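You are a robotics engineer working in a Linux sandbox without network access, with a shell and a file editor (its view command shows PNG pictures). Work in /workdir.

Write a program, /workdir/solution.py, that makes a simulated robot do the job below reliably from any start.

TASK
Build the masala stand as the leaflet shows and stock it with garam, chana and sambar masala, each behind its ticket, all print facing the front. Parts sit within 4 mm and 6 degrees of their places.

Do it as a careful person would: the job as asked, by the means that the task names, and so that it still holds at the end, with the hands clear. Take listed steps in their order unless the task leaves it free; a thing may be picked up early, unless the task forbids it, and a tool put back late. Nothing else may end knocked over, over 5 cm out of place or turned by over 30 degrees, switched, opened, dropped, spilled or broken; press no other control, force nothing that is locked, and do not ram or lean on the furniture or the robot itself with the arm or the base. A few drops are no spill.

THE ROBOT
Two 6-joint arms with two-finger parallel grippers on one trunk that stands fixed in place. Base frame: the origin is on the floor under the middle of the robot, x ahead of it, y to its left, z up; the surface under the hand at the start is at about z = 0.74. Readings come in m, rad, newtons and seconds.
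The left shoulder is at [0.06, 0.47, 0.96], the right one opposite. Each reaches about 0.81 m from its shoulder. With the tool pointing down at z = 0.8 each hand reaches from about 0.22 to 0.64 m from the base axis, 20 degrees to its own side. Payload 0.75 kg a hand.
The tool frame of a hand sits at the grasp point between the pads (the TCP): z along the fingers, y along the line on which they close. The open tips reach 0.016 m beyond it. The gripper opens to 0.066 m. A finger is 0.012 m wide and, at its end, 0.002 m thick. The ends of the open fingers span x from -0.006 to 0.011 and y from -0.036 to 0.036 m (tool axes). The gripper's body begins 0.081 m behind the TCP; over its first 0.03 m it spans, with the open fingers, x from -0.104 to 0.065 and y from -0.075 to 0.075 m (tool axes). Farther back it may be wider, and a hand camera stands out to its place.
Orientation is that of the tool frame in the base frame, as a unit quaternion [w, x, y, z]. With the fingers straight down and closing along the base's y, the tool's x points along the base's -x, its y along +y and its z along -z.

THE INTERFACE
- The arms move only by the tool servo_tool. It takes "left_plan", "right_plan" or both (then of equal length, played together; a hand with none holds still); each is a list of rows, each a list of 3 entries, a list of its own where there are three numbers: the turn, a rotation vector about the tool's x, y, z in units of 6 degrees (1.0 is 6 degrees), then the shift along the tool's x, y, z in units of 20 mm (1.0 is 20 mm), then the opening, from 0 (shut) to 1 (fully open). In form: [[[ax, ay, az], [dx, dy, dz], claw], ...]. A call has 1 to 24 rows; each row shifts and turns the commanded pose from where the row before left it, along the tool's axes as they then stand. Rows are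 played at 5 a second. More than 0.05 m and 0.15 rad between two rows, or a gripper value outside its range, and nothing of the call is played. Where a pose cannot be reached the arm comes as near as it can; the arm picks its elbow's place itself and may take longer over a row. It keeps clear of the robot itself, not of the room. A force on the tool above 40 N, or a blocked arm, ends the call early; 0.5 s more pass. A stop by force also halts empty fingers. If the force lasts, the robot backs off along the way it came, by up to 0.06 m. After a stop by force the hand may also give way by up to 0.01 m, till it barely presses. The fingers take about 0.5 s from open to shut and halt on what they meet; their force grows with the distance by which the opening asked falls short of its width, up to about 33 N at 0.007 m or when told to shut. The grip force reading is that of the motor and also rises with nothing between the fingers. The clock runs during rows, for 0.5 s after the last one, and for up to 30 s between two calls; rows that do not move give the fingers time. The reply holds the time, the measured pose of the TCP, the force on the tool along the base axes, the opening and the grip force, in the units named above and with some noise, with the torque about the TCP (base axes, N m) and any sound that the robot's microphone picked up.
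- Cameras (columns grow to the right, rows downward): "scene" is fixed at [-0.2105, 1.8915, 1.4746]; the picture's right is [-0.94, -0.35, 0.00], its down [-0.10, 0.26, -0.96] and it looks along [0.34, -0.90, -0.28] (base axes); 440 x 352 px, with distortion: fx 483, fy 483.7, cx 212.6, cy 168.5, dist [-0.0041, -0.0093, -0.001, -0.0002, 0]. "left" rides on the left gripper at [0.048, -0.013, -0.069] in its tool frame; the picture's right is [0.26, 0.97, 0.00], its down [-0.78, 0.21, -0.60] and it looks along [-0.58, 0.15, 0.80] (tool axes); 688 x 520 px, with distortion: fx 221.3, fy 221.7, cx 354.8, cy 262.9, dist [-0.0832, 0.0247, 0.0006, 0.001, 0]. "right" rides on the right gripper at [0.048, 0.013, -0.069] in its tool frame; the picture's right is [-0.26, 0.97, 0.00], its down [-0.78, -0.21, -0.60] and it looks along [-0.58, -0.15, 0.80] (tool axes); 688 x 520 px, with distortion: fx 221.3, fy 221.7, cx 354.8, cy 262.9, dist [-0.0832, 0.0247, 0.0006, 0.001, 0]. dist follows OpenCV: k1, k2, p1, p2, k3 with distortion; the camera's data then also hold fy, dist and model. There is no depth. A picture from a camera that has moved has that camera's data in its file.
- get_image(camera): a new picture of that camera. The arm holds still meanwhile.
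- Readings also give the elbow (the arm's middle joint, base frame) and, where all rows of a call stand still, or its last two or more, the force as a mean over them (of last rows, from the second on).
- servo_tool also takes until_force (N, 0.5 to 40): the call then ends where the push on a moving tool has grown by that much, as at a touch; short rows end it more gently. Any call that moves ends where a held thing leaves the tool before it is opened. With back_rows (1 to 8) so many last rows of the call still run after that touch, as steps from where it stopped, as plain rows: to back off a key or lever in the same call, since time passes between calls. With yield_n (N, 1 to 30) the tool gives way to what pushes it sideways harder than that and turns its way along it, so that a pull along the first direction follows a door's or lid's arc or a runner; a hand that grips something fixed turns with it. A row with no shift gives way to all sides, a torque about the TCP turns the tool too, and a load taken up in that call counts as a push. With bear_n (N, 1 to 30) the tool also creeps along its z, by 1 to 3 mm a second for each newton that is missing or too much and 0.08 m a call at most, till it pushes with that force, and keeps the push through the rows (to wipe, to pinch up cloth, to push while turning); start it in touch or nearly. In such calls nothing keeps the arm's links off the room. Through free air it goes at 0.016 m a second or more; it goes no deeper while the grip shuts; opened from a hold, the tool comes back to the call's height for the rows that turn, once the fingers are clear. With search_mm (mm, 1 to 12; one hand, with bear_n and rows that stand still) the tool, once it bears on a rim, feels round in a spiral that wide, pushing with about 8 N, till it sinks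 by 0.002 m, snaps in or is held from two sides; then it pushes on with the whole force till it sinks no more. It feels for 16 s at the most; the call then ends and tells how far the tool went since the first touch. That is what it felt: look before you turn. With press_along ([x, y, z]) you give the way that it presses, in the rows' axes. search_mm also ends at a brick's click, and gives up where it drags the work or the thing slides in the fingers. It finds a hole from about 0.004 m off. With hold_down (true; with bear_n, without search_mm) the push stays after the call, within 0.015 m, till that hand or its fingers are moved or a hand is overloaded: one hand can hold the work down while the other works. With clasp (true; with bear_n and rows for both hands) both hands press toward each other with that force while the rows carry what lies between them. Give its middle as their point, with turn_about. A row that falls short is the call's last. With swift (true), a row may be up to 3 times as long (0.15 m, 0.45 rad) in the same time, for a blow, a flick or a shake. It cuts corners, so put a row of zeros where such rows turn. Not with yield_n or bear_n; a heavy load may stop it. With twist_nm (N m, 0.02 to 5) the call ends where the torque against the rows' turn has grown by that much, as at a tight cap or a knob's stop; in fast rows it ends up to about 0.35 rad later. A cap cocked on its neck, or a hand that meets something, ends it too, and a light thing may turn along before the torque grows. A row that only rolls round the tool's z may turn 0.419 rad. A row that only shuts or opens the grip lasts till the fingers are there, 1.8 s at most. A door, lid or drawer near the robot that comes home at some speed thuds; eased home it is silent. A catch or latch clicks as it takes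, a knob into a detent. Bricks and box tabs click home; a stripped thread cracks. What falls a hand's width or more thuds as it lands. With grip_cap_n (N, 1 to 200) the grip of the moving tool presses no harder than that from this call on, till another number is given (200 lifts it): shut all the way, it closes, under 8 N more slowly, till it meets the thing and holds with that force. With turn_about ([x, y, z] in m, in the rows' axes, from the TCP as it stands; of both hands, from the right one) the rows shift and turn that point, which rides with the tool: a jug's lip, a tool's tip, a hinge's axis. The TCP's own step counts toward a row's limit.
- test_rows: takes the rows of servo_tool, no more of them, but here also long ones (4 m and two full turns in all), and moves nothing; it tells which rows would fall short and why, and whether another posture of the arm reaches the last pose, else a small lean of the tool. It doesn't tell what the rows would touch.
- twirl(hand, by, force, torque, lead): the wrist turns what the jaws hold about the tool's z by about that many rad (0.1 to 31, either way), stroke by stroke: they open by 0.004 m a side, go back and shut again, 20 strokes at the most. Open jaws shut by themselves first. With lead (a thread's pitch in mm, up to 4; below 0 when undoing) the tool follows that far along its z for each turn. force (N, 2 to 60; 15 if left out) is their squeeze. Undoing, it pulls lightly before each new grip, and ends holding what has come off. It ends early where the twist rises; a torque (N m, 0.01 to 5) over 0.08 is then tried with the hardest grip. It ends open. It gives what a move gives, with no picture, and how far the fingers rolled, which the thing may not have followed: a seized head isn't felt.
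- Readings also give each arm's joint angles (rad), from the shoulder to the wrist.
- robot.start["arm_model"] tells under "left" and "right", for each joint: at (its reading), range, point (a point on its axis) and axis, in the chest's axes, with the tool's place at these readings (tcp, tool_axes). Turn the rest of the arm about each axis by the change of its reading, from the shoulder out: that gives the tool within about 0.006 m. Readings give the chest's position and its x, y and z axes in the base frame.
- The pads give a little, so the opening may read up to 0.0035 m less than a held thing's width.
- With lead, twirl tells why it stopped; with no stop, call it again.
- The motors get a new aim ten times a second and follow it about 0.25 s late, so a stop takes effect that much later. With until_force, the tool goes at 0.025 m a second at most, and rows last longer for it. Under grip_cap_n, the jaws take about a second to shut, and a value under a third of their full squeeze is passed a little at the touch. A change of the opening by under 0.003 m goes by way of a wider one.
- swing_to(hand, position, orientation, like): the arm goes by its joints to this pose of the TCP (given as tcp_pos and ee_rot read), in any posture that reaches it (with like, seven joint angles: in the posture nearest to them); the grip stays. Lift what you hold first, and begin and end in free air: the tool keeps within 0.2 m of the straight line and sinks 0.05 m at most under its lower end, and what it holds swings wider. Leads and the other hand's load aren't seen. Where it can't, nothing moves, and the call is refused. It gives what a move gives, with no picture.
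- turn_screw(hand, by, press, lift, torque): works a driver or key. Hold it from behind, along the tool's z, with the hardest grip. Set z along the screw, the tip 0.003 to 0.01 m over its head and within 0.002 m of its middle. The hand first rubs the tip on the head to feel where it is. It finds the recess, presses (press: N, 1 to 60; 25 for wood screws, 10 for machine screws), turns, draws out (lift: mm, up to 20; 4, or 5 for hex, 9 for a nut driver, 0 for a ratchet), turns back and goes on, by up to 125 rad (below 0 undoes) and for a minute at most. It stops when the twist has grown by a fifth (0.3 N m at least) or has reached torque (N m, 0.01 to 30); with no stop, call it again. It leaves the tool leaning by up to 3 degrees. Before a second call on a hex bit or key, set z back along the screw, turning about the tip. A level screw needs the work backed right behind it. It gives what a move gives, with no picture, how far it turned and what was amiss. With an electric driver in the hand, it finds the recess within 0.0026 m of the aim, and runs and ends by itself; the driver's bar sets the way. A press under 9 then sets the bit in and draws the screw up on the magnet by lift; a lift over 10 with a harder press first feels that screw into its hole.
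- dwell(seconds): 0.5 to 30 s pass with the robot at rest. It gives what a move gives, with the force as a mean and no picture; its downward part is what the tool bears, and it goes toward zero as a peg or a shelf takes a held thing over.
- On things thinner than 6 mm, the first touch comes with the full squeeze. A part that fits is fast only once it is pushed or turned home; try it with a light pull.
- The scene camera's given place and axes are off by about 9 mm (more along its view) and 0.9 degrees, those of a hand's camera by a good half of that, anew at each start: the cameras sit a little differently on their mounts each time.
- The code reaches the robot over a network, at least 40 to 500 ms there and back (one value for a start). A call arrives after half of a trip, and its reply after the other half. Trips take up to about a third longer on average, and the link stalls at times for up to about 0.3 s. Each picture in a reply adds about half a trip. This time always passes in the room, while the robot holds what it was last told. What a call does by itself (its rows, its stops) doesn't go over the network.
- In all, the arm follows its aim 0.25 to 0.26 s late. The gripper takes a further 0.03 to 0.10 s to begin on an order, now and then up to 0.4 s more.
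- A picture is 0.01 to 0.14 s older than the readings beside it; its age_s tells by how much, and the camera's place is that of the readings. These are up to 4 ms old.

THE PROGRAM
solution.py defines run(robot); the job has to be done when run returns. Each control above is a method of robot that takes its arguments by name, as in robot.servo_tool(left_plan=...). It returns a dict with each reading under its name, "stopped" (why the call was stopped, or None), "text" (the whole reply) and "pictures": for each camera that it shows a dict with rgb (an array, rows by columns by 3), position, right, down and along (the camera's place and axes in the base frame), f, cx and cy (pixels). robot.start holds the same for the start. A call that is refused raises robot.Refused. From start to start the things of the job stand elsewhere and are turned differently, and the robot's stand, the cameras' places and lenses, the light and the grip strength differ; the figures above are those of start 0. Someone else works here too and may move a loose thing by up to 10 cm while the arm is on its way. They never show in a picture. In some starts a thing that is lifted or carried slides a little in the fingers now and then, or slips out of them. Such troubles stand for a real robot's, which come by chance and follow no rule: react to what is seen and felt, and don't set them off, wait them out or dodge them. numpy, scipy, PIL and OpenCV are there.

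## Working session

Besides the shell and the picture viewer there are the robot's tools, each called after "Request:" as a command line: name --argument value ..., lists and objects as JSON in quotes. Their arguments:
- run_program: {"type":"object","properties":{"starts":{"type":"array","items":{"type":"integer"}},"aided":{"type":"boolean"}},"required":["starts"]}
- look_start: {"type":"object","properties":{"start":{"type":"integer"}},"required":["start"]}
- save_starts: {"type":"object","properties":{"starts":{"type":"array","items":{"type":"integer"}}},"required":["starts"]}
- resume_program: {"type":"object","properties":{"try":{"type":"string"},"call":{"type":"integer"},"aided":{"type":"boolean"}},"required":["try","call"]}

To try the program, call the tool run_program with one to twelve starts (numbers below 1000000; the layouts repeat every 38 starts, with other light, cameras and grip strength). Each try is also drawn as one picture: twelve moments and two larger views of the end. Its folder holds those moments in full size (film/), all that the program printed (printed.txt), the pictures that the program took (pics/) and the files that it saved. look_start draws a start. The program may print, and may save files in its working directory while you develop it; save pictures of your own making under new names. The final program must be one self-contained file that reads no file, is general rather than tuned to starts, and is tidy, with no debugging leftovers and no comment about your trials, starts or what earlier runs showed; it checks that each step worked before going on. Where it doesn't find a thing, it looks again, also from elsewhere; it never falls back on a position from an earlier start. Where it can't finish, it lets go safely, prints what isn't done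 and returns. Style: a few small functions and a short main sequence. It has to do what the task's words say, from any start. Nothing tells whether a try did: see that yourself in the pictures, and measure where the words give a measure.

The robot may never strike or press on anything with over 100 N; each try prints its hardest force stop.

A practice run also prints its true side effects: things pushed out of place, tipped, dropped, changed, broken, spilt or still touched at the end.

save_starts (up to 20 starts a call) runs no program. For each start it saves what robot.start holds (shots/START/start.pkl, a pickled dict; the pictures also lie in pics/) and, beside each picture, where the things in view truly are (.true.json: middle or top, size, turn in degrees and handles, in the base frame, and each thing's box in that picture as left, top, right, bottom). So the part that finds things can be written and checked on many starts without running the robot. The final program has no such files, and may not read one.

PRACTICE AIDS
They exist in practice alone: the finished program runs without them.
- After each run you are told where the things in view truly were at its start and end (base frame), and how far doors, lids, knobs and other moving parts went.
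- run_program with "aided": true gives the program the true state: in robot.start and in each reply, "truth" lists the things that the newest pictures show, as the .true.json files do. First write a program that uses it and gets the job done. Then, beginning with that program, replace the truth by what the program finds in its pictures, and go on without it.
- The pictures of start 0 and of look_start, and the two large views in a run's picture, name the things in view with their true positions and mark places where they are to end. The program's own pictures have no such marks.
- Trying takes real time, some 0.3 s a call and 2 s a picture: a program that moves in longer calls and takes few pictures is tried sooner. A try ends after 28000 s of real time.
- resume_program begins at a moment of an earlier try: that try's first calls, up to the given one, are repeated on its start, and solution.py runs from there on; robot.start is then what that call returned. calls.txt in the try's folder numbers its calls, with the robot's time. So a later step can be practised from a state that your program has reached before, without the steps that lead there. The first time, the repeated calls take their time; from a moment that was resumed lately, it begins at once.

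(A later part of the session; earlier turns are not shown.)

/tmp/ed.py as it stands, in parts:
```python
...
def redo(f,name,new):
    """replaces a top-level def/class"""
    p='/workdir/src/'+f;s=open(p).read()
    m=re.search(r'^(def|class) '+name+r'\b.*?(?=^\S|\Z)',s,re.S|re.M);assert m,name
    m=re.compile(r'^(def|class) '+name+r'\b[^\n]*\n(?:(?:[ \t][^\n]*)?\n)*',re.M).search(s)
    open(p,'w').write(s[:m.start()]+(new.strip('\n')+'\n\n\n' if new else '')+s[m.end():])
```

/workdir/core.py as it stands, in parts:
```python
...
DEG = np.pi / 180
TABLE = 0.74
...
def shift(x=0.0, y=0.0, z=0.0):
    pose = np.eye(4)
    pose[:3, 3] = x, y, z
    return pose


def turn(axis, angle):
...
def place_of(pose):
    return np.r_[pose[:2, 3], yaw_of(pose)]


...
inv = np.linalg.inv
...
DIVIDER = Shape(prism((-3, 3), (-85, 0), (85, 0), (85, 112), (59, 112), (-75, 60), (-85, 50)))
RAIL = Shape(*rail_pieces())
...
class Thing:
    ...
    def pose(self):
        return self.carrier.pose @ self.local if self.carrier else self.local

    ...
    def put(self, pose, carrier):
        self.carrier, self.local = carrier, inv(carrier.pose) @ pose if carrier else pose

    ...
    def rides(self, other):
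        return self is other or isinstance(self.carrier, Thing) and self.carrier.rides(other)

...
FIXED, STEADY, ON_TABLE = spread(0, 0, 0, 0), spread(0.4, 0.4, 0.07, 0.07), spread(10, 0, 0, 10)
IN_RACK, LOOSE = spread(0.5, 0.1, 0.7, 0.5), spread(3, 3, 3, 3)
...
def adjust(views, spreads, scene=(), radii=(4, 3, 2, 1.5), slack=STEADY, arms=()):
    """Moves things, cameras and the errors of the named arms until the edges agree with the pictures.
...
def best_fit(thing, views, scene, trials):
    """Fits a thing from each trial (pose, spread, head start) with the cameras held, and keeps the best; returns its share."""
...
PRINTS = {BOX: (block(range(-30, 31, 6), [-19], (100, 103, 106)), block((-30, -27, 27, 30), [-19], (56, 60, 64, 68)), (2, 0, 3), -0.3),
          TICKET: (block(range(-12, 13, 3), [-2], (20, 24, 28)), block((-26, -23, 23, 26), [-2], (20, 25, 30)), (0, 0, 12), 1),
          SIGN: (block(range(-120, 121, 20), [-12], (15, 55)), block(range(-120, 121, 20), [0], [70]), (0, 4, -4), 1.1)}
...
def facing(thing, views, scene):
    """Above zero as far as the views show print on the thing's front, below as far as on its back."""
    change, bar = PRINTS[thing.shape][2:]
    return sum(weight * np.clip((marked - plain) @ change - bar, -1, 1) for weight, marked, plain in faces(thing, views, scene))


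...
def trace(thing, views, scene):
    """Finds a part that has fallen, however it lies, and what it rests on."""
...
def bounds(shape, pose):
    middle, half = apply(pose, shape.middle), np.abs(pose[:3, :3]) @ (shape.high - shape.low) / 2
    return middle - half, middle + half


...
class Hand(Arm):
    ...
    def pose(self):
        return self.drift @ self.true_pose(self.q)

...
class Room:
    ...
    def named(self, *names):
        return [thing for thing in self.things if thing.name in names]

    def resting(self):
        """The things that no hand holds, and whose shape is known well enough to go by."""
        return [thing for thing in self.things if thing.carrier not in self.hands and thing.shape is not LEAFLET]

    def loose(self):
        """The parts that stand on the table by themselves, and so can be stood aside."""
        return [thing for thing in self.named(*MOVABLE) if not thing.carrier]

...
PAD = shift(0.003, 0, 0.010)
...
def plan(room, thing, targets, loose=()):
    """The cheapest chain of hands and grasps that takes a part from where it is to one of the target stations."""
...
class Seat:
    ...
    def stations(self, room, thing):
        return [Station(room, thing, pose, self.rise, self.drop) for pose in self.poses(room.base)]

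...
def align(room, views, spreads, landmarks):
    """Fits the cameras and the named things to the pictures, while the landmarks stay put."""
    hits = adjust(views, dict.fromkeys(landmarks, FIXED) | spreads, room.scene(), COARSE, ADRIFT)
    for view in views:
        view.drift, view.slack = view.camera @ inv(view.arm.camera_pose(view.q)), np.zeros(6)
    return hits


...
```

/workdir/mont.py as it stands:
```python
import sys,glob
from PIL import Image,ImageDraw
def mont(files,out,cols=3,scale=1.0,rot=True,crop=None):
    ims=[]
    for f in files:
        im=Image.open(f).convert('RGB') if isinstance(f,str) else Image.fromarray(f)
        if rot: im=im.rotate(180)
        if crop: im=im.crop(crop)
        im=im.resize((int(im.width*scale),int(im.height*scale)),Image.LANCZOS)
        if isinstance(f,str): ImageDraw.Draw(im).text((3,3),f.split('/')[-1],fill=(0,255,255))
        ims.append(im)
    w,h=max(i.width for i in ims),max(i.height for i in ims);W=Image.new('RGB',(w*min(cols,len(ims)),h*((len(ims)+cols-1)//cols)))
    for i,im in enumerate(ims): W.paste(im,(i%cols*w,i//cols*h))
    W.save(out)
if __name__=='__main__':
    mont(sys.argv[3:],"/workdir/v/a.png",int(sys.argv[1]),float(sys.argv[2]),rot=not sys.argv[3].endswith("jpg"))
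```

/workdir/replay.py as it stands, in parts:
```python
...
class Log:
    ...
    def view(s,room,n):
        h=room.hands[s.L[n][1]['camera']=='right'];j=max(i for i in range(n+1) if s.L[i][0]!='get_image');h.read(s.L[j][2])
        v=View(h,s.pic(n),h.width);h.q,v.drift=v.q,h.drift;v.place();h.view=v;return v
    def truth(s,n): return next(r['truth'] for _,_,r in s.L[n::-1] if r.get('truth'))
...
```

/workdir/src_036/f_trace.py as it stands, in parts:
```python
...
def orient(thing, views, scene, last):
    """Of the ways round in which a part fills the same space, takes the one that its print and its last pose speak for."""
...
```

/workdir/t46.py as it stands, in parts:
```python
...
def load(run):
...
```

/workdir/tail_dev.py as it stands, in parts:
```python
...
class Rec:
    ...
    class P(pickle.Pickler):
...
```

```bash
cd /workdir; cat src/b_shapes.py; cat t56.py; cat replay.py; cat devrun.py; cat tail_dev.py; ls runs/036_start239 | head -30; cat t61.py | head -50
```

```text
# ---------------------------------------------------------------- shapes

class Shape:
    """A solid made of convex pieces."""

    def __init__(self, *pieces):
        self.pieces = pieces
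        self.corners = np.concatenate(pieces)
        self.low, self.high = self.corners.min(0), self.corners.max(0)
        self.planes = [np.unique(ConvexHull(piece).equations.round(6) + 0.0, axis=0) for piece in pieces]
        most = max(map(len, self.planes))
        self.faces = np.array([np.resize(planes, (most, 4)) for planes in self.planes], np.float32)

    @property
    def middle(self):
        return (self.low + self.high) / 2

    def edges(self):
        """Points along the outer edges, and the way that the edge runs at each."""
        points, ways = [], []
        for k, (piece, planes) in enumerate(zip(self.pieces, self.planes)):
            on = np.abs(piece @ planes[:, :3].T + planes[:, 3]) < 0.01 * MM
            for i, j in zip(*np.nonzero(np.triu(on.astype(int) @ on.T >= 2, 1))):
                way = piece[j] - piece[i]
                count = int(np.linalg.norm(way) / EDGE_STEP) + 1
                along = piece[i] + np.outer((np.arange(count) + 0.5) / count, way)
                along = along[(np.delete(self.gaps(along), k, axis=1) > 0.1 * MM).all(1)]
                points += list(along)
                ways += [way / np.linalg.norm(way)] * len(along)
        return np.array(points), np.array(ways)

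    def gaps(self, points):
        """How far each point lies outside each piece."""
        return (self.faces[..., :3] @ points.T + self.faces[..., 3:]).max(1).T

    def hides(self, eye, points):
        """Which of the points the solid hides from the eye."""
        if not len(points) or (np.maximum(eye, points.max(0)) < self.low).any() or (np.minimum(eye, points.min(0)) > self.high).any():
            return np.zeros(len(points), bool)
        rays = (points - eye).astype(np.float32)
        outside = (self.faces @ np.append(eye, 1).astype(np.float32))[..., None] + 1e-5
        rate = self.faces[..., :3] @ rays.T + 1e-12
        meet = -outside / rate
        enter = np.where(rate < 0, meet, 0).max(1).clip(0)
        leave = np.where(rate > 0, meet, 1).min(1)
        return (enter < np.minimum(leave, 1 - 0.4 * MM / np.linalg.norm(rays, axis=1))).any(0)


def span(shape, grasp):
    """How wide a part is between the pads."""
    return (shape.high - shape.low)[np.abs(grasp[:3, 1]).argmax()]


def block(xs, ys, zs):
    """The corners of a block, from its extents in mm."""
    return np.array(list(itertools.product(xs, ys, zs)), float) * MM


def brick(width, depth, height, x=0, y=0, z=0):
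    return block((x - width / 2, x + width / 2), (y - depth / 2, y + depth / 2), (z, z + height))


def prism(ys, *outline):
    """The corners of a plate, from its outline in x and z, in mm."""
    return np.array([(x, y, z) for x, z in outline for y in ys]) * MM


def base_pieces():
    """The stepped base: x to the right as seen from its front, y to its back."""
    rims = [(-90, -31, 30), (-31, 27, 55), (27, 97.6, 80)]
    trays = [(-90, -76, 30), (-76, -31, 22), (-31, -18, 55), (-18, 27, 47), (27, 40, 80), (40, 84, 72), (84, 97.6, 80)]
    slots = [(-90, -85, 30), (-85, 87, 12), (87, 97.6, 80)]
    cuts = [-160] + [x + side for x in SLOTS for side in (-3.4, 3.4)] + [160]
    profiles = [rims] + [slots, trays] * 3 + [slots, rims]
    pieces = [block(xs, (y0, y1), (0, top)) for xs, steps in zip(zip(cuts, cuts[1:]), profiles) for y0, y1, top in steps]
    pieces += [block(xs, (97.6, 112.4), (0, 80)) for xs in ((-160, -122.4), (-107.6, 107.6), (122.4, 160))]
    return pieces + [block((-160, 160), (112.4, 122), (0, 80)), block((-160, 160), (-122, -90), (0, 16))]


def rail_pieces():
    cuts = [-156] + [x + side for x in LANES.values() for side in (-30.8, 30.8)] + [156]
    bars = [block((-156, 156), ys, (0, 20)) for ys in ((-12, -2.5), (2.5, 12))]
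    return bars + [block(xs, (-2.5, 2.5), (0, top)) for xs, top in zip(zip(cuts, cuts[1:]), itertools.cycle((20, 8)))]


EDGE_STEP = 2.5 * MM
SLOTS = (-138, -46, 46, 138)
LANES = {"garam": -92, "chana": 0, "sambar": 92}
BASE = Shape(*base_pieces())
DIVIDER = Shape(prism((-3, 3), (-85, 0), (85, 0), (85, 112), (59, 112), (-75, 60), (-85, 50)))
RAIL = Shape(*rail_pieces())
TICKET = Shape(brick(60, 4, 42))
BOX = Shape(brick(80, 38, 110))
POST = Shape(np.r_[brick(14, 14, 180, z=2.5), brick(9, 9, 185)])
SIGN = Shape(brick(306, 24, 70))
DIVIDER_RACK, TICKET_RACK, POST_RACK = Shape(brick(140, 190, 22)), Shape(brick(85, 110, 20)), Shape(brick(55, 100, 40))
TABLE_TOP = Shape(brick(680, 1250, 1, z=-1))
DECK = Shape(brick(400, 1220, 70, x=-20, z=30), *[brick(200, 200, 140, x=60, y=y, z=100) for y in (-470, 470)])
LEAFLET = Shape(prism((-210, 210), (0, 0), (111, 275), (150, 0)))


class Thing:
    """Something in the room, perhaps riding on a carrier. Its origin is the middle of its underside."""

    def __init__(self, name, shape, pose, carrier=None):
        self.name, self.shape, self.carrier, self.local = name, shape, carrier, pose
        self.homes = []

    @property
    def pose(self):
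        return self.carrier.pose @ self.local if self.carrier else self.local

    @property
    def pivot(self):
        """The frame in which it would slide and turn: that of the pads if a hand holds it, else a level one."""
        return self.grasp @ PAD if isinstance(self.carrier, Arm) else inv(self.pose) @ shift(*self.pose[:3, 3])

    def put(self, pose, carrier):
        self.carrier, self.local = carrier, inv(carrier.pose) @ pose if carrier else pose

    @property
    def grasp(self):
        """While it is held: the tool's pose on it."""
        return inv(self.local)

    @property
    def lowest(self):
        return self.carrier.lowest if isinstance(self.carrier, Thing) else self

    def rides(self, other):
        return self is other or isinstance(self.carrier, Thing) and self.carrier.rides(other)

    def group(self, things):
        """Itself and those of the things that ride on it."""
        return [self] + [other for other in things if other.rides(self) and other is not self]


from replay import *
class U(pickle.Unpickler):
    def persistent_load(s,k): return getattr(core,k)
room=U(open('runs/032_start163/t455.pkl','rb')).load()
rail=room.named('rail')[0];seat=room.steps[1][0]
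print(rail.carrier.name,to_vector(inv(seat.goal(room.base,rail.pose))@rail.pose).round(4))
for pose in (rail.pose,seat.goal(room.base,rail.pose),seat.goal(room.base,rail.pose)@shift(z=.014),seat.goal(room.base,rail.pose)@shift(z=.007)@turn(1,-.048)):
    rail.put(pose,room.base)
    p=plan(room,rail,seat.stations(room,rail),room.loose())
    print(p.cost,[(h.name,((g@PAD)[:3,3]*1e3).round(),np.degrees(np.arccos(-g[2,2])).round()) for h,g in p.chain],p.chain and p.source.access(*p.chain[0]))
"""pictures and readings of a logged run, by call number"""
import sys,glob,json,os,re,pickle; sys.path.insert(0,'/workdir')
from core import *
import core,devrun
from PIL import Image
class Log:
    def __init__(s,run):
        s.run=run;s.L=pickle.load(open(f'/workdir/runs/{run}/calls.pkl','rb'));s.text=open(f'/workdir/runs/{run}/printed.txt').read().split('\n')
        files=[f for f in sorted(glob.glob(f'/workdir/runs/{run}/pics/*.json'),key=lambda f:int(os.path.basename(f).split('_')[0])) if 'true' not in f and '/000_' not in f]
        s.files=dict(zip([i for i,l in enumerate(s.L) if l[0]=='get_image'],files))
    def pic(s,n):
        d=json.load(open(s.files[n]));d['rgb']=np.array(Image.open(s.files[n][:-4]+'png').convert('RGB'));return d
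    def room(s,k):
        class U(pickle.Unpickler):
            def persistent_load(s,k): return getattr(core,k)
        r=U(open(f'/workdir/runs/{s.run}/k{k}.pkl','rb')).load()
        return r[0] if isinstance(r,tuple) else r['room'] if isinstance(r,dict) else r
    def set(s,room,n):
        j=max(i for i in range(n+1) if s.L[i][0]!='get_image')
        for h in room.hands: h.read(s.L[j][2])
    def view(s,room,n):
        h=room.hands[s.L[n][1]['camera']=='right'];j=max(i for i in range(n+1) if s.L[i][0]!='get_image');h.read(s.L[j][2])
        v=View(h,s.pic(n),h.width);h.q,v.drift=v.q,h.drift;v.place();h.view=v;return v
    def truth(s,n): return next(r['truth'] for _,_,r in s.L[n::-1] if r.get('truth'))
    def gauge(s):
        """true -> own frame"""
        k=min(int(os.path.basename(f)[1:-4]) for f in glob.glob(f'/workdir/runs/{s.run}/k*.pkl'));room=s.room(k)
        P=np.array([t['centre'][:2] for t in s.L[0][2]['truth']]);A=np.array([t.pose[:2,3] for t in room.things]);D=np.linalg.norm(P[:,None]-A,axis=2);Q=A[D.argmin(1)];P,Q=P[D.min(1)<.015],Q[D.min(1)<.015]
        p,q=P-P.mean(0),Q-Q.mean(0);a=np.arctan2((p[:,0]*q[:,1]-p[:,1]*q[:,0]).sum(),(p*q).sum())
        return planar(*Q.mean(0),a,0)@shift(*-P.mean(0))
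"""dev wrapper: records every call, so that runs can be replayed offline"""
import pickle,time,numpy as np,traceback
np.set_printoptions(precision=1,suppress=True,linewidth=200)
class Rec:
    def __init__(s,robot): s._r=robot;s.start=robot.start;s.Refused=robot.Refused;s.log=[('start',{},robot.start)]
    def __getattr__(s,n):
        def call(**k):
            r=getattr(s._r,n)(**k);s.log.append((n,k,{a:b for a,b in r.items() if a!='pictures'}))
            if r.get('stopped') or heard(r): print(len(s.log)-1,'!!',r.get('stopped'),heard(r),flush=True)
            return r
        return call
    def truth(s): return next(r['truth'] for n,k,r in s.log[::-1] if r.get('truth'))
    def save(s,name='calls.pkl'): pickle.dump(s.log,open(name,'wb'))
def dump(room,name,**more):
    rs=[h.robot for h in room.hands]
    for h in room.hands: h.robot=None
    for v in more.get('views',[]):
        for k in('edge_distance','hsv','smooth'): v.__dict__.pop(k,None)
    pickle.dump(dict(room=room,**more),open(name,'wb'))
    for h,r in zip(room.hands,rs): h.robot=r
def against(room,truth):
    """errors against truth after removing the planar gauge"""
    P=np.array([t['centre'][:2] for t in truth]);A=np.array([t.pose[:2,3] for t in room.things]);Q=A[np.linalg.norm(P[:,None]-A,axis=2).argmin(1)]
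    p,q=P-P.mean(0),Q-Q.mean(0);a=np.arctan2((q[:,0]*p[:,1]-q[:,1]*p[:,0]).sum(),(p*q).sum());R=np.array([[np.cos(a),-np.sin(a)],[np.sin(a),np.cos(a)]])
    return 'gauge %s %.1f mrad, worst %.1f mm'%((P.mean(0)-Q.mean(0))*1e3,a*1e3,np.linalg.norm(q@R.T-p,axis=1).max()*1e3)
def load(path,robot):
    d=pickle.load(open('/workdir/runs/'+path,'rb'))
    for h in d['room'].hands: h.robot=robot
    return d
import core,cv2,os
from core import MM,DEG
def fmt(e): return ' '.join(f'{x:.1f}' for x in e[:3]*1e3)+' | '+' '.join(f'{x:.1f}' for x in e[3:]/DEG)
def watch(room,pics=True):
    """prints notes, saves overlays"""
    import dv;n=[0];t0=time.time();known=[]
    def NOTE(what,views=(),hits=None,error=None,chain=None,seat=None,before=None,thing=None,fit=None,views_all=None,bias=None,**k):
        robot=room.hands[0].robot;s=f'{len(robot.log)-1:3d} {what}'
        if what=='slid':
            if np.abs(before-thing.local).max()<1e-4: return
            s+=f' {thing.name} {fit:.2f} '+fmt(core.to_vector(core.inv(thing.pivot)@core.inv(before)@thing.local@thing.pivot))
        if seat:
            TRUEWORD[0]=seat.name.split()[-1];s=f'{len(robot.log)-1:3d} ==== {seat.name} {seat.local[:2,3]*1e3} t={time.time()-t0:.0f}';keep(room,f'k{len(robot.log)-1}')
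        if views_all is not None and what!='surveyed':
            for k,view in enumerate(views_all): cv2.imwrite(f'r{len(robot.log)-1:04d}_{k}.jpg',dv.overlay(view,room.things,1,False,6)[::-1,::-1,::-1])
        if views: n[0]+=1;s=f'{len(robot.log)-1:3d} o{n[0]}'
        for view in views:
            if pics: cv2.imwrite(f'o{n[0]:03d}{view.arm.name[0]}.jpg',dv.overlay(view,room.things,1,False,6)[::-1,::-1,::-1])
            d=core.to_vector(core.inv(view.arm.true_pose(view.q))@view.arm.pose)*1e3
            s+=f' {view.arm.name[0]} d{np.linalg.norm(d[:3]):.0f}/{np.linalg.norm(d[3:]):.0f}'
        if hits: s+=' '+' '.join(f'{t.name[:4]}{"*"*(t.carrier in room.hands)}:{core.share(h):.2f}/{len(h)}' for t,h in hits.items() if t.carrier in room.hands or t.name=='base' and len(h)>20 or len(h)>40 and core.share(h)<.45)
        if error is not None: s+=' '+fmt(error)
        if bias is not None: s+=' b '+fmt(np.r_[bias,0,0,0]).split('|')[0]
        if what=='surveyed' or what.startswith('stretch'): keep(room,f'k{len(robot.log)-1}')
        if chain: s+=' '+' '.join(f'({(g@core.PAD)[0,3]*1e3:.0f},{(g@core.PAD)[2,3]*1e3:.0f},{np.degrees(np.arccos(-g[2,2])):.0f},cam{"up" if g[2,0]>0 else "dn"})' for h,g in chain)
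        if error is not None: s+=' '+' '.join(f'{h.name[0]}:w{h.width*1e3:.1f} F'+','.join(f'{x:.0f}' for x in h.force) for h in room.hands if h.held or h.opening==0)
        if what.split()[0] in('hover','left','stuck') and robot.log[-1][2].get('truth'): s+='  TRUE '+true_rel(robot,TRUEWORD[0])
        if what.startswith('TROUBLE'): s+=' || '+' '.join(str(r['stopped'])+str(heard(r)) for _,_,r in robot.log[-3:] if r.get('stopped') or heard(r))
        print(s,flush=True)
    core.NOTE=NOTE
TRUEWORD=['divider']
def resume_survey(s,robot):
    import dv;d=dv.redone.__wrapped__(s) if hasattr(dv.redone,'__wrapped__') else dv.redone(s);room=d['room'];dv.furnish(room,s)
    for h in room.hands: h.robot=robot;h.drift=np.eye(4)
    return room
def keep(room,name):
    passes,room.passes=room.passes,{}
    saved=[(h.robot,h.reply,h.view) for h in room.hands]
    for h in room.hands:
        h.robot=None;h.reply=None;h.view=None
    names={id(v):k for k,v in vars(core).items() if isinstance(v,core.Shape)}
    class P(pickle.Pickler):
        def persistent_id(s,o): return names.get(id(o)) if isinstance(o,core.Shape) else None
    P(open(name+'.pkl','wb')).dump(room);room.passes=passes
    for h,r in zip(room.hands,saved): h.robot,h.reply,h.view=r
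def fetch(path,robot):
    class U(pickle.Unpickler):
        def persistent_load(s,k): return getattr(core,k)
    room=U(open('/workdir/runs/'+path+'.pkl','rb')).load()
    for h in room.hands: h.robot=robot
    for t in room.things: t.__dict__.setdefault('homes',[])
    for st in room.steps:
        for seat in st: seat.__dict__.setdefault('aside',0)
    return room
def heard(r): return [l for l in r['text'].split('\n') if any(w in l for w in('went','sound','click','thud','hear','micro'))]
def true_rel(robot,name,near=None):
    """true poses of things with this word in their name, in the true base's frame (mm)"""
    T=robot.truth();b=next((t for t in T if 'stand base' in t['name']),None)
    if b is None: return 'no base in truth'
    B=core.inv(core.planar(*b['centre'][:2],b['yaw']*DEG));out=[]
    for t in T:
        p=core.apply(B,t['centre'])*1e3
        if name in t['name'] and abs(p[0])<170 and abs(p[1])<135: out.append(f"{t['name'].split()[-1]}({p[0]:.0f},{p[1]:.0f}) foot {t['foot_top_z'][0]*1e3-740:.0f} top {t['foot_top_z'][1]*1e3-740:.0f} yaw {(t['yaw']-b['yaw']+180)%360-180:.0f} tilt {t['tilt']}")
    return '; '.join(out)


# ---------------------------------------------------------------- development only
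import pickle, sys, time, traceback, types
np.set_printoptions(precision=1, suppress=True, linewidth=200)
LIMIT_CALLS, LIMIT_S = 1700, 6000
class Enough(BaseException): pass
class Rec:
    def __init__(s,robot): s._r=robot;s.start=robot.start;s.Refused=robot.Refused;s.log=[('start',{},robot.start)];s.t0=time.time()
    def __getattr__(s,n):
        def call(**k):
            if len(s.log)>LIMIT_CALLS or time.time()-s.t0>LIMIT_S: raise Enough()
            r=getattr(s._r,n)(**k);s.log.append((n,k,{a:b for a,b in r.items() if a!='pictures'}))
            if r.get('stopped') or heard(r): print(len(s.log)-1,'!!',r.get('stopped'),heard(r),flush=True)
            return r
        return call
    def truth(s): return next((r['truth'] for n,k,r in s.log[::-1] if r.get('truth')),[])
    def save(s,name='calls.pkl'): pickle.dump(s.log,open(name,'wb'))
def fmt(e): return ' '.join(f'{x:.1f}' for x in e[:3]*1e3)+' | '+' '.join(f'{x:.1f}' for x in e[3:]/DEG)
def overlay(v,things):
    im=v.rgb.copy()
    for k,t in enumerate(things):
        for u in v.project(v.edge_points(t,things,6)[0]): cv2.circle(im,tuple(np.round(u*16).clip(-1e5,1e5).astype(int)),12,[(0,255,255),(0,255,0),(255,255,255),(255,0,255)][k%4],-1,cv2.LINE_AA,4)
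    return im[::-1,::-1,::-1]
def watch(room,pics=True):
    n=[0];t0=time.time()
    def tell(what,views=(),hits=None,error=None,chain=None,seat=None,before=None,thing=None,fit=None,views_all=None,bias=None,**k):
        robot=room.hands[0].robot;s=f'{len(robot.log)-1:3d} {what}'
        if what=='slid':
            if np.abs(before-thing.local).max()<1e-4: return
            s+=f' {thing.name} {fit:.2f} '+fmt(to_vector(inv(thing.pivot)@inv(before)@thing.local@thing.pivot))
        if seat:
            TRUEWORD[0]=seat.name.split()[-1];s=f'{len(robot.log)-1:3d} ==== {seat.name} {seat.local[:2,3]*1e3} t={time.time()-t0:.0f} cpu={time.process_time():.0f}';keep(room,f'k{len(robot.log)-1}')
        if views_all is not None and what!='surveyed':
            for k,view in enumerate(views_all): cv2.imwrite(f'r{len(robot.log)-1:04d}_{k}.jpg',overlay(view,room.things))
        if views: n[0]+=1;s=f'{len(robot.log)-1:3d} o{n[0]}'
        for view in views:
            if pics: cv2.imwrite(f'o{n[0]:03d}{view.arm.name[0]}.jpg',overlay(view,room.things))
            d=to_vector(inv(view.arm.true_pose(view.q))@view.arm.pose)*1e3
            s+=f' {view.arm.name[0]} d{np.linalg.norm(d[:3]):.0f}/{np.linalg.norm(d[3:]):.0f}'
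        if hits: s+=' '+' '.join(f'{t.name[:4]}{"*"*(t.carrier in room.hands)}:{share(h):.2f}/{len(h)}' for t,h in hits.items() if t.carrier in room.hands or t.name=='base' and len(h)>20 or len(h)>40 and share(h)<.45)
        if error is not None: s+=' '+fmt(error)
        if bias is not None: s+=' b '+fmt(np.r_[bias,0,0,0]).split('|')[0]
        if what=='surveyed' or what.startswith(('stretch','inspect','TROUBLE')): keep(room,f'{"t" if what[0]=="T" else "k"}{len(robot.log)-1}')
        if chain: s+=' '+' '.join(f'({(g@PAD)[0,3]*1e3:.0f},{(g@PAD)[2,3]*1e3:.0f},{np.degrees(np.arccos(-g[2,2].clip(-1,1))):.0f},cam{"up" if g[2,0]>0 else "dn"})' for h,g in chain)
        if error is not None: s+=' '+' '.join(f'{h.name[0]}:w{h.width*1e3:.1f} F'+','.join(f'{x:.0f}' for x in h.force) for h in room.hands if h.held or h.opening==0)
        if what.split()[0] in('hover','left','stuck') and robot.log[-1][2].get('truth'): s+='  TRUE '+true_rel(robot,TRUEWORD[0])
        if what.startswith('TROUBLE'): s+=' || '+' '.join(str(r['stopped'])+str(heard(r)) for _,_,r in robot.log[-3:] if r.get('stopped') or heard(r))
        print(s,flush=True)
    def safe(*a,**k):
        try: tell(*a,**k)
        except Exception: print('note failed',a,traceback.format_exc(limit=-1))
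    globals()['NOTE']=safe
TRUEWORD=['divider']
def as_core():
    core=sys.modules['core']=types.ModuleType('core');core.__dict__.update(globals())
    for v in(Thing,Room,Hand,Arm,View,Seat,Shape): v.__module__='core'
def keep(room,name):
    passes,room.passes=room.passes,{}
    saved=[(h.robot,h.reply,h.__dict__.get('view')) for h in room.hands]
    for h in room.hands: h.robot=None;h.reply=None;h.view=None
    names={id(v):k for k,v in globals().items() if isinstance(v,Shape)}
    class P(pickle.Pickler):
        def persistent_id(s,o): return names.get(id(o)) if isinstance(o,Shape) else None
    try: P(open(name+'.pkl','wb')).dump(room)
    finally:
        room.passes=passes
        for h,r in zip(room.hands,saved): h.robot,h.reply,h.view=r
def heard(r): return [l for l in r['text'].split('\n') if any(w in l for w in('went','sound','click','thud','hear','micro'))]
def true_rel(robot,name):
    T=robot.truth();b=next((t for t in T if 'stand base' in t['name']),None)
    if b is None: return 'no base in truth'
    B=inv(planar(*b['centre'][:2],b['yaw']*DEG));out=[]
    for t in T:
        p=apply(B,t['centre'])*1e3
        if name in t['name'] and abs(p[0])<170 and abs(p[1])<135: out.append(f"{t['name'].split()[-1]}({p[0]:.0f},{p[1]:.0f}) foot {t['foot_top_z'][0]*1e3-740:.0f} top {t['foot_top_z'][1]*1e3-740:.0f} yaw {(t['yaw']-b['yaw']+180)%360-180:.0f} tilt {t['tilt']}")
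    return '; '.join(out)
job=run
def run(robot):
    robot=Rec(robot);as_core();cv2.setNumThreads(1)
    globals()['NOTE']=lambda what,room=None,**k: watch(room)
    try:
        job(robot);print(len(robot.log)-1,'DONE')
    except (Exception,Enough): traceback.print_exc(file=sys.stdout)
    robot.save()
    print(' '*2500)
calls.pkl
calls.txt
film
film.png
k203.pkl
k250.pkl
k288.pkl
k382.pkl
k420.pkl
k67.pkl
k853.pkl
k903.pkl
o001r.jpg
o002r.jpg
o003r.jpg
o004r.jpg
o005r.jpg
o006r.jpg
o007l.jpg
o008l.jpg
o009l.jpg
o010l.jpg
o011r.jpg
o012r.jpg
o013r.jpg
o014r.jpg
o015r.jpg
o016r.jpg
o017r.jpg
o018r.jpg
import glob,re,sys
for f in sorted(glob.glob(f'runs/03[2-9]_*/printed.txt')):
    name='';m=[]
    for l in open(f):
        w=l.split()
        if len(w)<2: continue
        if w[1]=='plan':
            if m: print(f.split('/')[1][-3:],w[0],name,plan,' / '.join(m),'->',l[l.find('('):].strip()[:22])
            name=w[3];m=[];plan=re.findall(r'\(.*?\)',l)[1:2]
        if w[1]=='meet': m.append(' '.join(f'{float(x):.0f}' for x in w[2:5]))
        if w[1]=='TROUBLE' and m: m.append('TROUBLE')
```

```bash
cd /workdir; awk '$1>=380 && $1<=530' runs/036_start239/printed.txt | cut -c1-170 | head -90; grep -n "plan\|====\|TROUBLE" runs/036_start239/printed.txt | head -24 | cut -c1-150; cat t74.py
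```

```text
382 o63 l d1/8 r d1/4 base:0.90/513
382 left 0.84 -1.2 1.0 -0.0 | -0.0 0.0 -0.1 
382 sits -1.2 1.0 -0.0 | -0.0 0.0 -0.1 
382 ==== divider [-138.     2.3] t=1030 cpu=107
382 plan 0.9 divider r (35,86,20,camdn)
385 o64 r d2/12 
385 place divider 0.94 -0.2 0.4 -0.0 | -0.3 0.1 -0.1 
389 o65 r d3/15 
389 place divider 0.93 -0.0 -0.8 -0.0 | 0.2 0.4 0.2 
389 at grasp 1.3 -0.8 -1.2 | -0.1 -0.5 -0.2 
392 o66 r d4/17 divi*:0.88/98
392 rack 0.00 60
392 plan 0.2 divider r (33,87,20,camdn)
394 witness 2.33
398 o67 l d2/5 r d1/4 base:0.87/649 divi*:0.68/194
398 place base 0.87 0.5 -0.1 0.0 | 0.0 -0.0 0.1 r:w4.9 F1,1,1
398 above -2.2 1.9 96.3 | 0.0 1.1 0.3 r:w4.9 F1,1,1
398 facing 0.0
402 o68 l d1/6 r d1/4 base:0.85/663 divi*:0.67/198
402 hover -1.6 -0.5 76.2 | -0.2 -0.2 0.2 r:w4.9 F1,-0,1
403 down -3.6 -0.8 68.2 | -0.2 0.2 -0.2 b 0.0 0.0 0.0  r:w4.9 F-0,-1,2
404 down -3.5 -0.9 60.8 | -0.1 0.2 -0.1 b 0.0 0.0 0.0  r:w4.9 F2,1,0
405 down -3.6 -1.4 53.2 | -0.1 0.2 -0.1 b 0.0 0.0 0.3  r:w4.9 F0,0,2
406 down -1.7 -1.5 44.9 | -0.2 0.3 0.0 b 0.0 -0.2 0.5  r:w4.9 F2,0,2
407 down -0.3 -1.0 36.8 | -0.2 0.3 0.1 b -0.3 -0.4 0.5  r:w4.9 F1,2,2
408 down 0.4 -1.2 28.4 | -0.2 0.2 0.1 b -0.3 -0.4 0.5  r:w4.9 F-0,1,2
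410 o69 l d2/6 r d1/6 base:0.85/592 divi*:0.67/164
410 there 1.0 -0.6 26.6 | -0.3 -1.1 0.5 r:w4.9 F-0,1,2
411 down 0.2 -0.7 18.4 | 0.0 0.0 0.1 b -0.3 -0.5 0.5  r:w4.9 F1,-0,2
412 down 0.7 -1.7 12.6 | 0.0 0.3 0.1 b -0.3 -0.5 0.5  r:w4.9 F1,1,2
413 down 0.5 -1.1 3.8 | -0.3 0.3 0.0 b -0.3 -0.9 1.6  r:w4.9 F2,2,2
414 down 0.4 -1.1 0.3 | -0.5 0.2 -0.1 b -0.3 -0.9 1.6  r:w4.9 F-0,-0,8
416 o70 l d2/7 r d1/7 base:0.86/578 divi*:0.72/127
416 stuck -1.2 -0.2 0.6 | -0.4 0.6 -0.0 r:w4.9 F-0,-0,8
420 o71 l d2/6 r d1/4 base:0.84/664
420 left 0.78 -0.1 -0.2 -0.0 | -0.0 -0.0 -0.0 
420 sits -0.1 -0.2 -0.0 | -0.0 -0.0 -0.0 
420 ==== rail [   0. -106.] t=1116 cpu=111
420 plan 7.2 rail l (0,21,28,camdn)
425 o72 l d2/26 
425 place rail 0.84 4.0 1.9 -0.0 | -0.0 -0.0 2.1 
429 o73 l d3/24 
429 place rail 0.86 0.7 -2.8 0.0 | -0.0 0.0 -0.3 
429 at grasp 0.3 0.2 -1.8 | 0.4 0.2 -0.2 
431 plan 1.1 rail l (1,22,28,camdn)
435 witness 2.33
439 o74 l d1/5 r d2/4 base:0.77/388 rail*:0.19/301
439 slid rail 0.88 4.0 0.1 4.5 | 0.0 22.7 0.2
439 place base 0.79 -1.4 1.1 -0.0 | 0.0 -0.0 -0.1 l:w22.9 F-7,7,-1
439 above 12.0 -2.3 72.6 | -0.6 -24.7 0.1 l:w22.9 F-7,7,-1
439 facing 0.0
440 !! stopped in row 7 (left hand): the held thing left the tool; the commanded pose is now the measured one []
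440 TROUBLE the rail slipped out of the fingers || stopped in row 7 (left hand): the held thing left the tool; the commanded pose is now the measured one[]
468 relocated rail True on None tilt 57 -6.0 -47.4 -54.1 | 57.2 13.6 -7.9 l:w0.0 F3,2,3
468 plan 24.3 rail rlr (18,10,90,camup) (45,16,60,camup) (0,16,20,camdn)
472 o75 r d1/12 base:0.85/66
472 place rail 0.54 -6.4 -0.5 0.8 | 0.0 -0.1 -0.0 l:w0.0 F3,2,3
476 o76 r d4/16 base:0.22/36 rail:0.36/151
476 place rail 0.36 5.2 -2.3 3.6 | -0.0 0.2 0.2 l:w0.0 F3,2,3
476 TROUBLE the rail is not where it was || 
505 relocated rail True on None tilt 0 -0.6 -10.4 -3.0 | -57.1 0.0 0.3 l:w0.0 F3,1,0
505 plan 10.2 rail lr (45,16,45,camup) (0,16,20,camdn)
510 o77 l d2/4 base:0.68/276
510 place rail 0.59 -1.0 1.0 0.0 | 0.0 -0.0 0.0 
514 o78 l d2/12 base:0.63/185
514 place rail 0.55 -0.0 0.2 0.0 | 0.0 -0.0 0.0 
514 at grasp -0.5 0.2 0.2 | -0.3 -0.0 -0.1 
516 plan 6.1 rail lr (44,15,45,camup) (0,16,20,camdn)
521 o79 l d3/3 base:0.68/82 rail*:0.50/225
526 o80 r d2/6 rail*:0.57/175
526 meet 2.0 -1.0 6.7 | -0.0 0.9 -0.6 l:w23.1 F4,-4,0
528 o81 r d2/9 rail*:0.54/161
528 meet 0.2 -1.3 -3.7 | -0.0 -0.0 -0.2 l:w23.1 F4,-4,0
530 o82 r d2/8 rail*:0.54/163
530 meet 0.5 -1.3 -0.5 | -0.0 -0.1 -0.0 l:w23.1 F4,-4,0
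4: 67 plan -3.5 sign r (0,54,0,camdn)
10: 79 plan -4.2 sign r (1,52,0,camdn)
12: 81 TROUBLE the sign slipped out of the fingers || stopped in row 21 (right hand): the held thing left the tool; the commanded pose is now the meas
14:100 plan -4.1 sign r (0,54,0,camdn)
20:111 plan -4.2 sign r (-2,49,0,camup)
25:118 plan 8.3 rail l (0,16,10,camdn)
31:128 plan 7.8 rail l (-2,16,10,camdn)
68:203 ==== divider [46.   2.3] t=645 cpu=90
69:203 plan 3.5 divider r (5,75,10,camup)
77:214 plan 0.6 divider r (6,75,10,camup)
105:250 ==== divider [-46.    2.3] t=760 cpu=96
106:250 plan 1.0 divider r (35,86,10,camdn)
114:262 plan 0.2 divider r (37,91,11,camdn)
138:288 ==== divider [138.    2.3] t=832 cpu=100
139:288 plan 6.0 divider rl (35,86,28,camdn) (62,97,45,camup)
147:301 plan 5.5 divider rl (36,88,28,camdn) (62,97,45,camup)
155:318 plan 10.2 divider lrl (59,87,46,camup) (5,75,60,camup) (62,97,28,camdn)
163:336 plan 4.8 divider rl (3,76,60,camup) (62,97,28,camdn)
171:354 plan 0.1 divider l (61,96,28,camdn)
195:382 ==== divider [-138.     2.3] t=1030 cpu=107
196:382 plan 0.9 divider r (35,86,20,camdn)
204:392 plan 0.2 divider r (33,87,20,camdn)
229:420 ==== rail [   0. -106.] t=1116 cpu=111
230:420 plan 7.2 rail l (0,21,28,camdn)
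import glob,re,numpy as np
rows=[];left=[]
for f in sorted(glob.glob('runs/03[235]_*/printed.txt')):
    name='';cur=None
    for l in open(f):
        w=l.split()
        if len(w)<2: continue
        if w[1]=='====': name=w[2]
        if name!='divider': continue
        if w[1]=='hover': cur=[f.split('/')[1][-3:],w[0],[],False];F0=np.array(re.search(r'F(-?\d+),(-?\d+),(-?\d+)',l).groups(),float)
        elif cur and w[1] in('down','sweep') and ' b ' in l:
            F=np.array(re.search(r'F(-?\d+),(-?\d+),(-?\d+)',l).groups(),float)
            cur[2].append((float(w[2]),float(w[4]),float(w[7]),np.hypot(*(F-F0)[:2])))
        elif cur and w[1] in('stuck','there') and 5<float(w[4])<21 and float(w[7])>1.2: cur[3]=True
        elif cur and w[1] in('left','TROUBLE'):
            if w[1]=='left': left.append(float(w[3]))
            a=np.array(cur[2]);k=np.flatnonzero(a[:,1]>18.5)
            if len(k) and k[-1]+1<len(a):
                k=k[-1];rows.append((round(a[k,0],1),a[k+1,0],a[:k+1,0][a[:k+1,1]<60].max(initial=-9),round(a[:k+1,3].max()),cur[3],cur[0],cur[1]))
            cur=None
rows.sort()
print(len(rows),np.percentile([r[0] for r in rows],[5,25,50,75,95]),'left',np.percentile(left,[2,10,50,90,98]))
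print(' '.join(f'{r[0]}{"!" if r[4] else ""}' for r in rows))
for r in rows:
    if r[4]: print(*r)
print('max x over the descent', ' '.join(f'{r[2]}{"!" if r[4] else ""}' for r in sorted(rows,key=lambda r:r[2])))
```

```bash
cd /workdir; cat > t80.py <<'E'
from replay import *
import dv
class U(pickle.Unpickler):
    def persistent_load(s,k): return getattr(core,k)
L=Log('036_start239')
for t,lo,hi in((440,441,468),(476,477,505)):
    room=U(open(f'runs/036_start239/t{t}.pkl','rb')).load()
    rail=room.named('rail')[0]
    views=[L.view(room,n) for n in L.files if lo<=n<=hi]
    for h in room.hands: h.drift=np.eye(4)
    align(room,views,{},[o for o in room.resting() if not o.rides(rail)])
    print(t,len(views),rail.carrier,rail.pose[:3,3])
    ok=trace(rail,views,room.resting())
    print(ok,rail.pose.round(3))
    middle=shift(*RAIL.middle);P=rail.pose
    for a in range(0,360,90):
        rail.put(P@middle@turn(0,a*DEG)@inv(middle),None)
        f=best_fit(rail,views,room.resting(),[(rail.pose,LOOSE,0)])
        h=adjust(views,{rail:FIXED},room.resting(),(1.5,),FIXED)[rail]
        print(a,round(f,2),len(h),sum(h),sum(2*x-1 for x in h),rail.pose[2].round(3))
    rail.put(P,None)
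    for k,v in enumerate(views): cv2.imwrite(f'v/q{t}_{k}.png',v.rgb[::-1,::-1,::-1])
print([ (t['name'],t['centre'],t.get('tilt'),t['yaw']) for t in L.truth(505) if 'rail' in t['name']])
E
OMP_NUM_THREADS=1 python t80.py 2>&1 | head -60
```

```text
440 10 None [ 0.5 -0.   0.8]
True [[ 0.  -1.   0.   0.5]
 [ 1.   0.   0.  -0. ]
 [ 0.   0.   1.   0.7]
 [ 0.   0.   0.   1. ]]
0 0.62 1464 907 350 [ 0.  -0.   1.   0.7]
90 0.63 1030 651 272 [-0.   1.   0.1  0.8]
180 0.88 1030 901 772 [ 0.   0.  -1.   0.8]
270 0.28 1437 637 -163 [ 0.  -1.  -0.1  0.8]
476 10 None [ 0.5 -0.   0.8]
True [[ 0.  -1.   0.   0.5]
 [ 1.   0.   0.  -0. ]
 [ 0.   0.   1.   0.7]
 [ 0.   0.   0.   1. ]]
0 0.62 1542 955 368 [ 0.  -0.   1.   0.7]
90 0.63 1080 692 304 [-0.   1.   0.1  0.8]
180 0.88 1091 952 813 [ 0.   0.  -1.   0.8]
270 0.41 1507 716 -75 [ 0.  -1.  -0.1  0.8]
Traceback (most recent call last):
  File "/workdir/t80.py", line 23, in <module>
    print([ (t['name'],t['centre'],t.get('tilt'),t['yaw']) for t in L.truth(505) if 'rail' in t['name']])
                                                                    ~~~~~~~^^^^^
  File "/workdir/replay.py", line 24, in truth
    def truth(s,n): return next(r['truth'] for _,_,r in s.L[n::-1] if r.get('truth'))
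                           ~~~~^^^^^^^^^^^^^^^^^^^^^^^^^^^^^^^^^^^^^^^^^^^^^^^^^^^^^^
StopIteration
```

```bash
cd /workdir; python - <<'E'
from ed import *
redo('f_trace.py','orient','''def orient(thing, views, scene, last):
    """Of the ways round in which a part fills the same space, takes the one that its slots, or its print and its last pose, speak for."""
    middle, trials = shift(*thing.shape.middle), []
    if thing.shape is RAIL:
        roll = np.arctan2(*thing.pose[2, 1:3])
        faces = [thing.pose @ middle @ turn(0, k * np.pi / 2 - roll) @ inv(middle) for k in range(4)]
        return best_fit(thing, views, scene, [(thing.pose, FIXED, 0.03)] + [(pose, LOOSE, 0) for pose in faces])
    for pose in thing.pose @ middle @ np.array([np.eye(4)] + [turn(k, np.pi) for k in range(3) if thing.shape is not DIVIDER]) @ inv(middle):
        thing.local = pose
        printed = np.clip(facing(thing, views, scene), -1, 1) if thing.shape in PRINTS else 0
        trials.append((pose, FIXED, (pose[:3, :3] * last[:3, :3]).sum() / 4 + printed / 2))
    return best_fit(thing, views, scene, trials)
''')
E
sh build.sh; cat > t81.py <<'E'
from replay import *
import time
class U(pickle.Unpickler):
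    def persistent_load(s,k): return getattr(core,k)
L=Log('036_start239')
def show(p): return f'{p.cost:.1f} '+' '.join(f"{h.name[0]}({(g@PAD)[0,3]*1e3:.0f},{(g@PAD)[2,3]*1e3:.0f},{np.degrees(np.arccos(-g[2,2].clip(-1,1))):.0f}{'E' if abs(g[1,2])>.5 else ''})" for h,g in p.chain)+' '+' '.join(t.name for t in p.blockers)
room=U(open(f'runs/036_start239/t440.pkl','rb')).load()
rail=room.named('rail')[0];seat=room.steps[1][0]
views=[L.view(room,n) for n in L.files if 441<=n<=468]
for h in room.hands: h.drift=np.eye(4)
align(room,views,{},[o for o in room.resting() if not o.rides(rail)])
last=rail.pose
for i in range(3):
    rail.put(last,None);print(trace(rail,views,room.resting()),rail.pose[2].round(3),rail.pose[:2,3].round(3),rail.carrier)
P=rail.pose;print('base',place_of(room.base.pose))
middle=shift(*RAIL.middle)
for a in range(0,360,90):
    Q=P@middle@turn(0,a*DEG)@inv(middle);Q=shift(z=TABLE-bounds(RAIL,Q)[0][2])@Q
    rail.put(Q,None);t=time.time()
    print(a,Q[2,:3].round(1),show(plan(room,rail,seat.stations(room,rail),room.loose())),round(time.time()-t,1))
E
OMP_NUM_THREADS=1 python t81.py 2>&1 | head -60
```

```text
True [ 0.   0.  -1.   0.8] [ 0.5 -0. ] None
True [ 0.  -0.  -1.   0.8] [ 0.5 -0. ] None
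True [ 0.  -0.  -1.   0.8] [ 0.5 -0. ] None
base [ 0.4 -0.   1.6]
0 [ 0. -0. -1.] inf   0.4
90 [ 0. -1.  0.] 12.4 l(-50,10,90E) r(0,16,20)  0.1
180 [0. 0. 1.] 10.1 l(-45,16,40) r(0,16,20)  0.2
270 [ 0.  1. -0.] 12.5 l(-50,10,90E) r(0,16,20)  0.1
```

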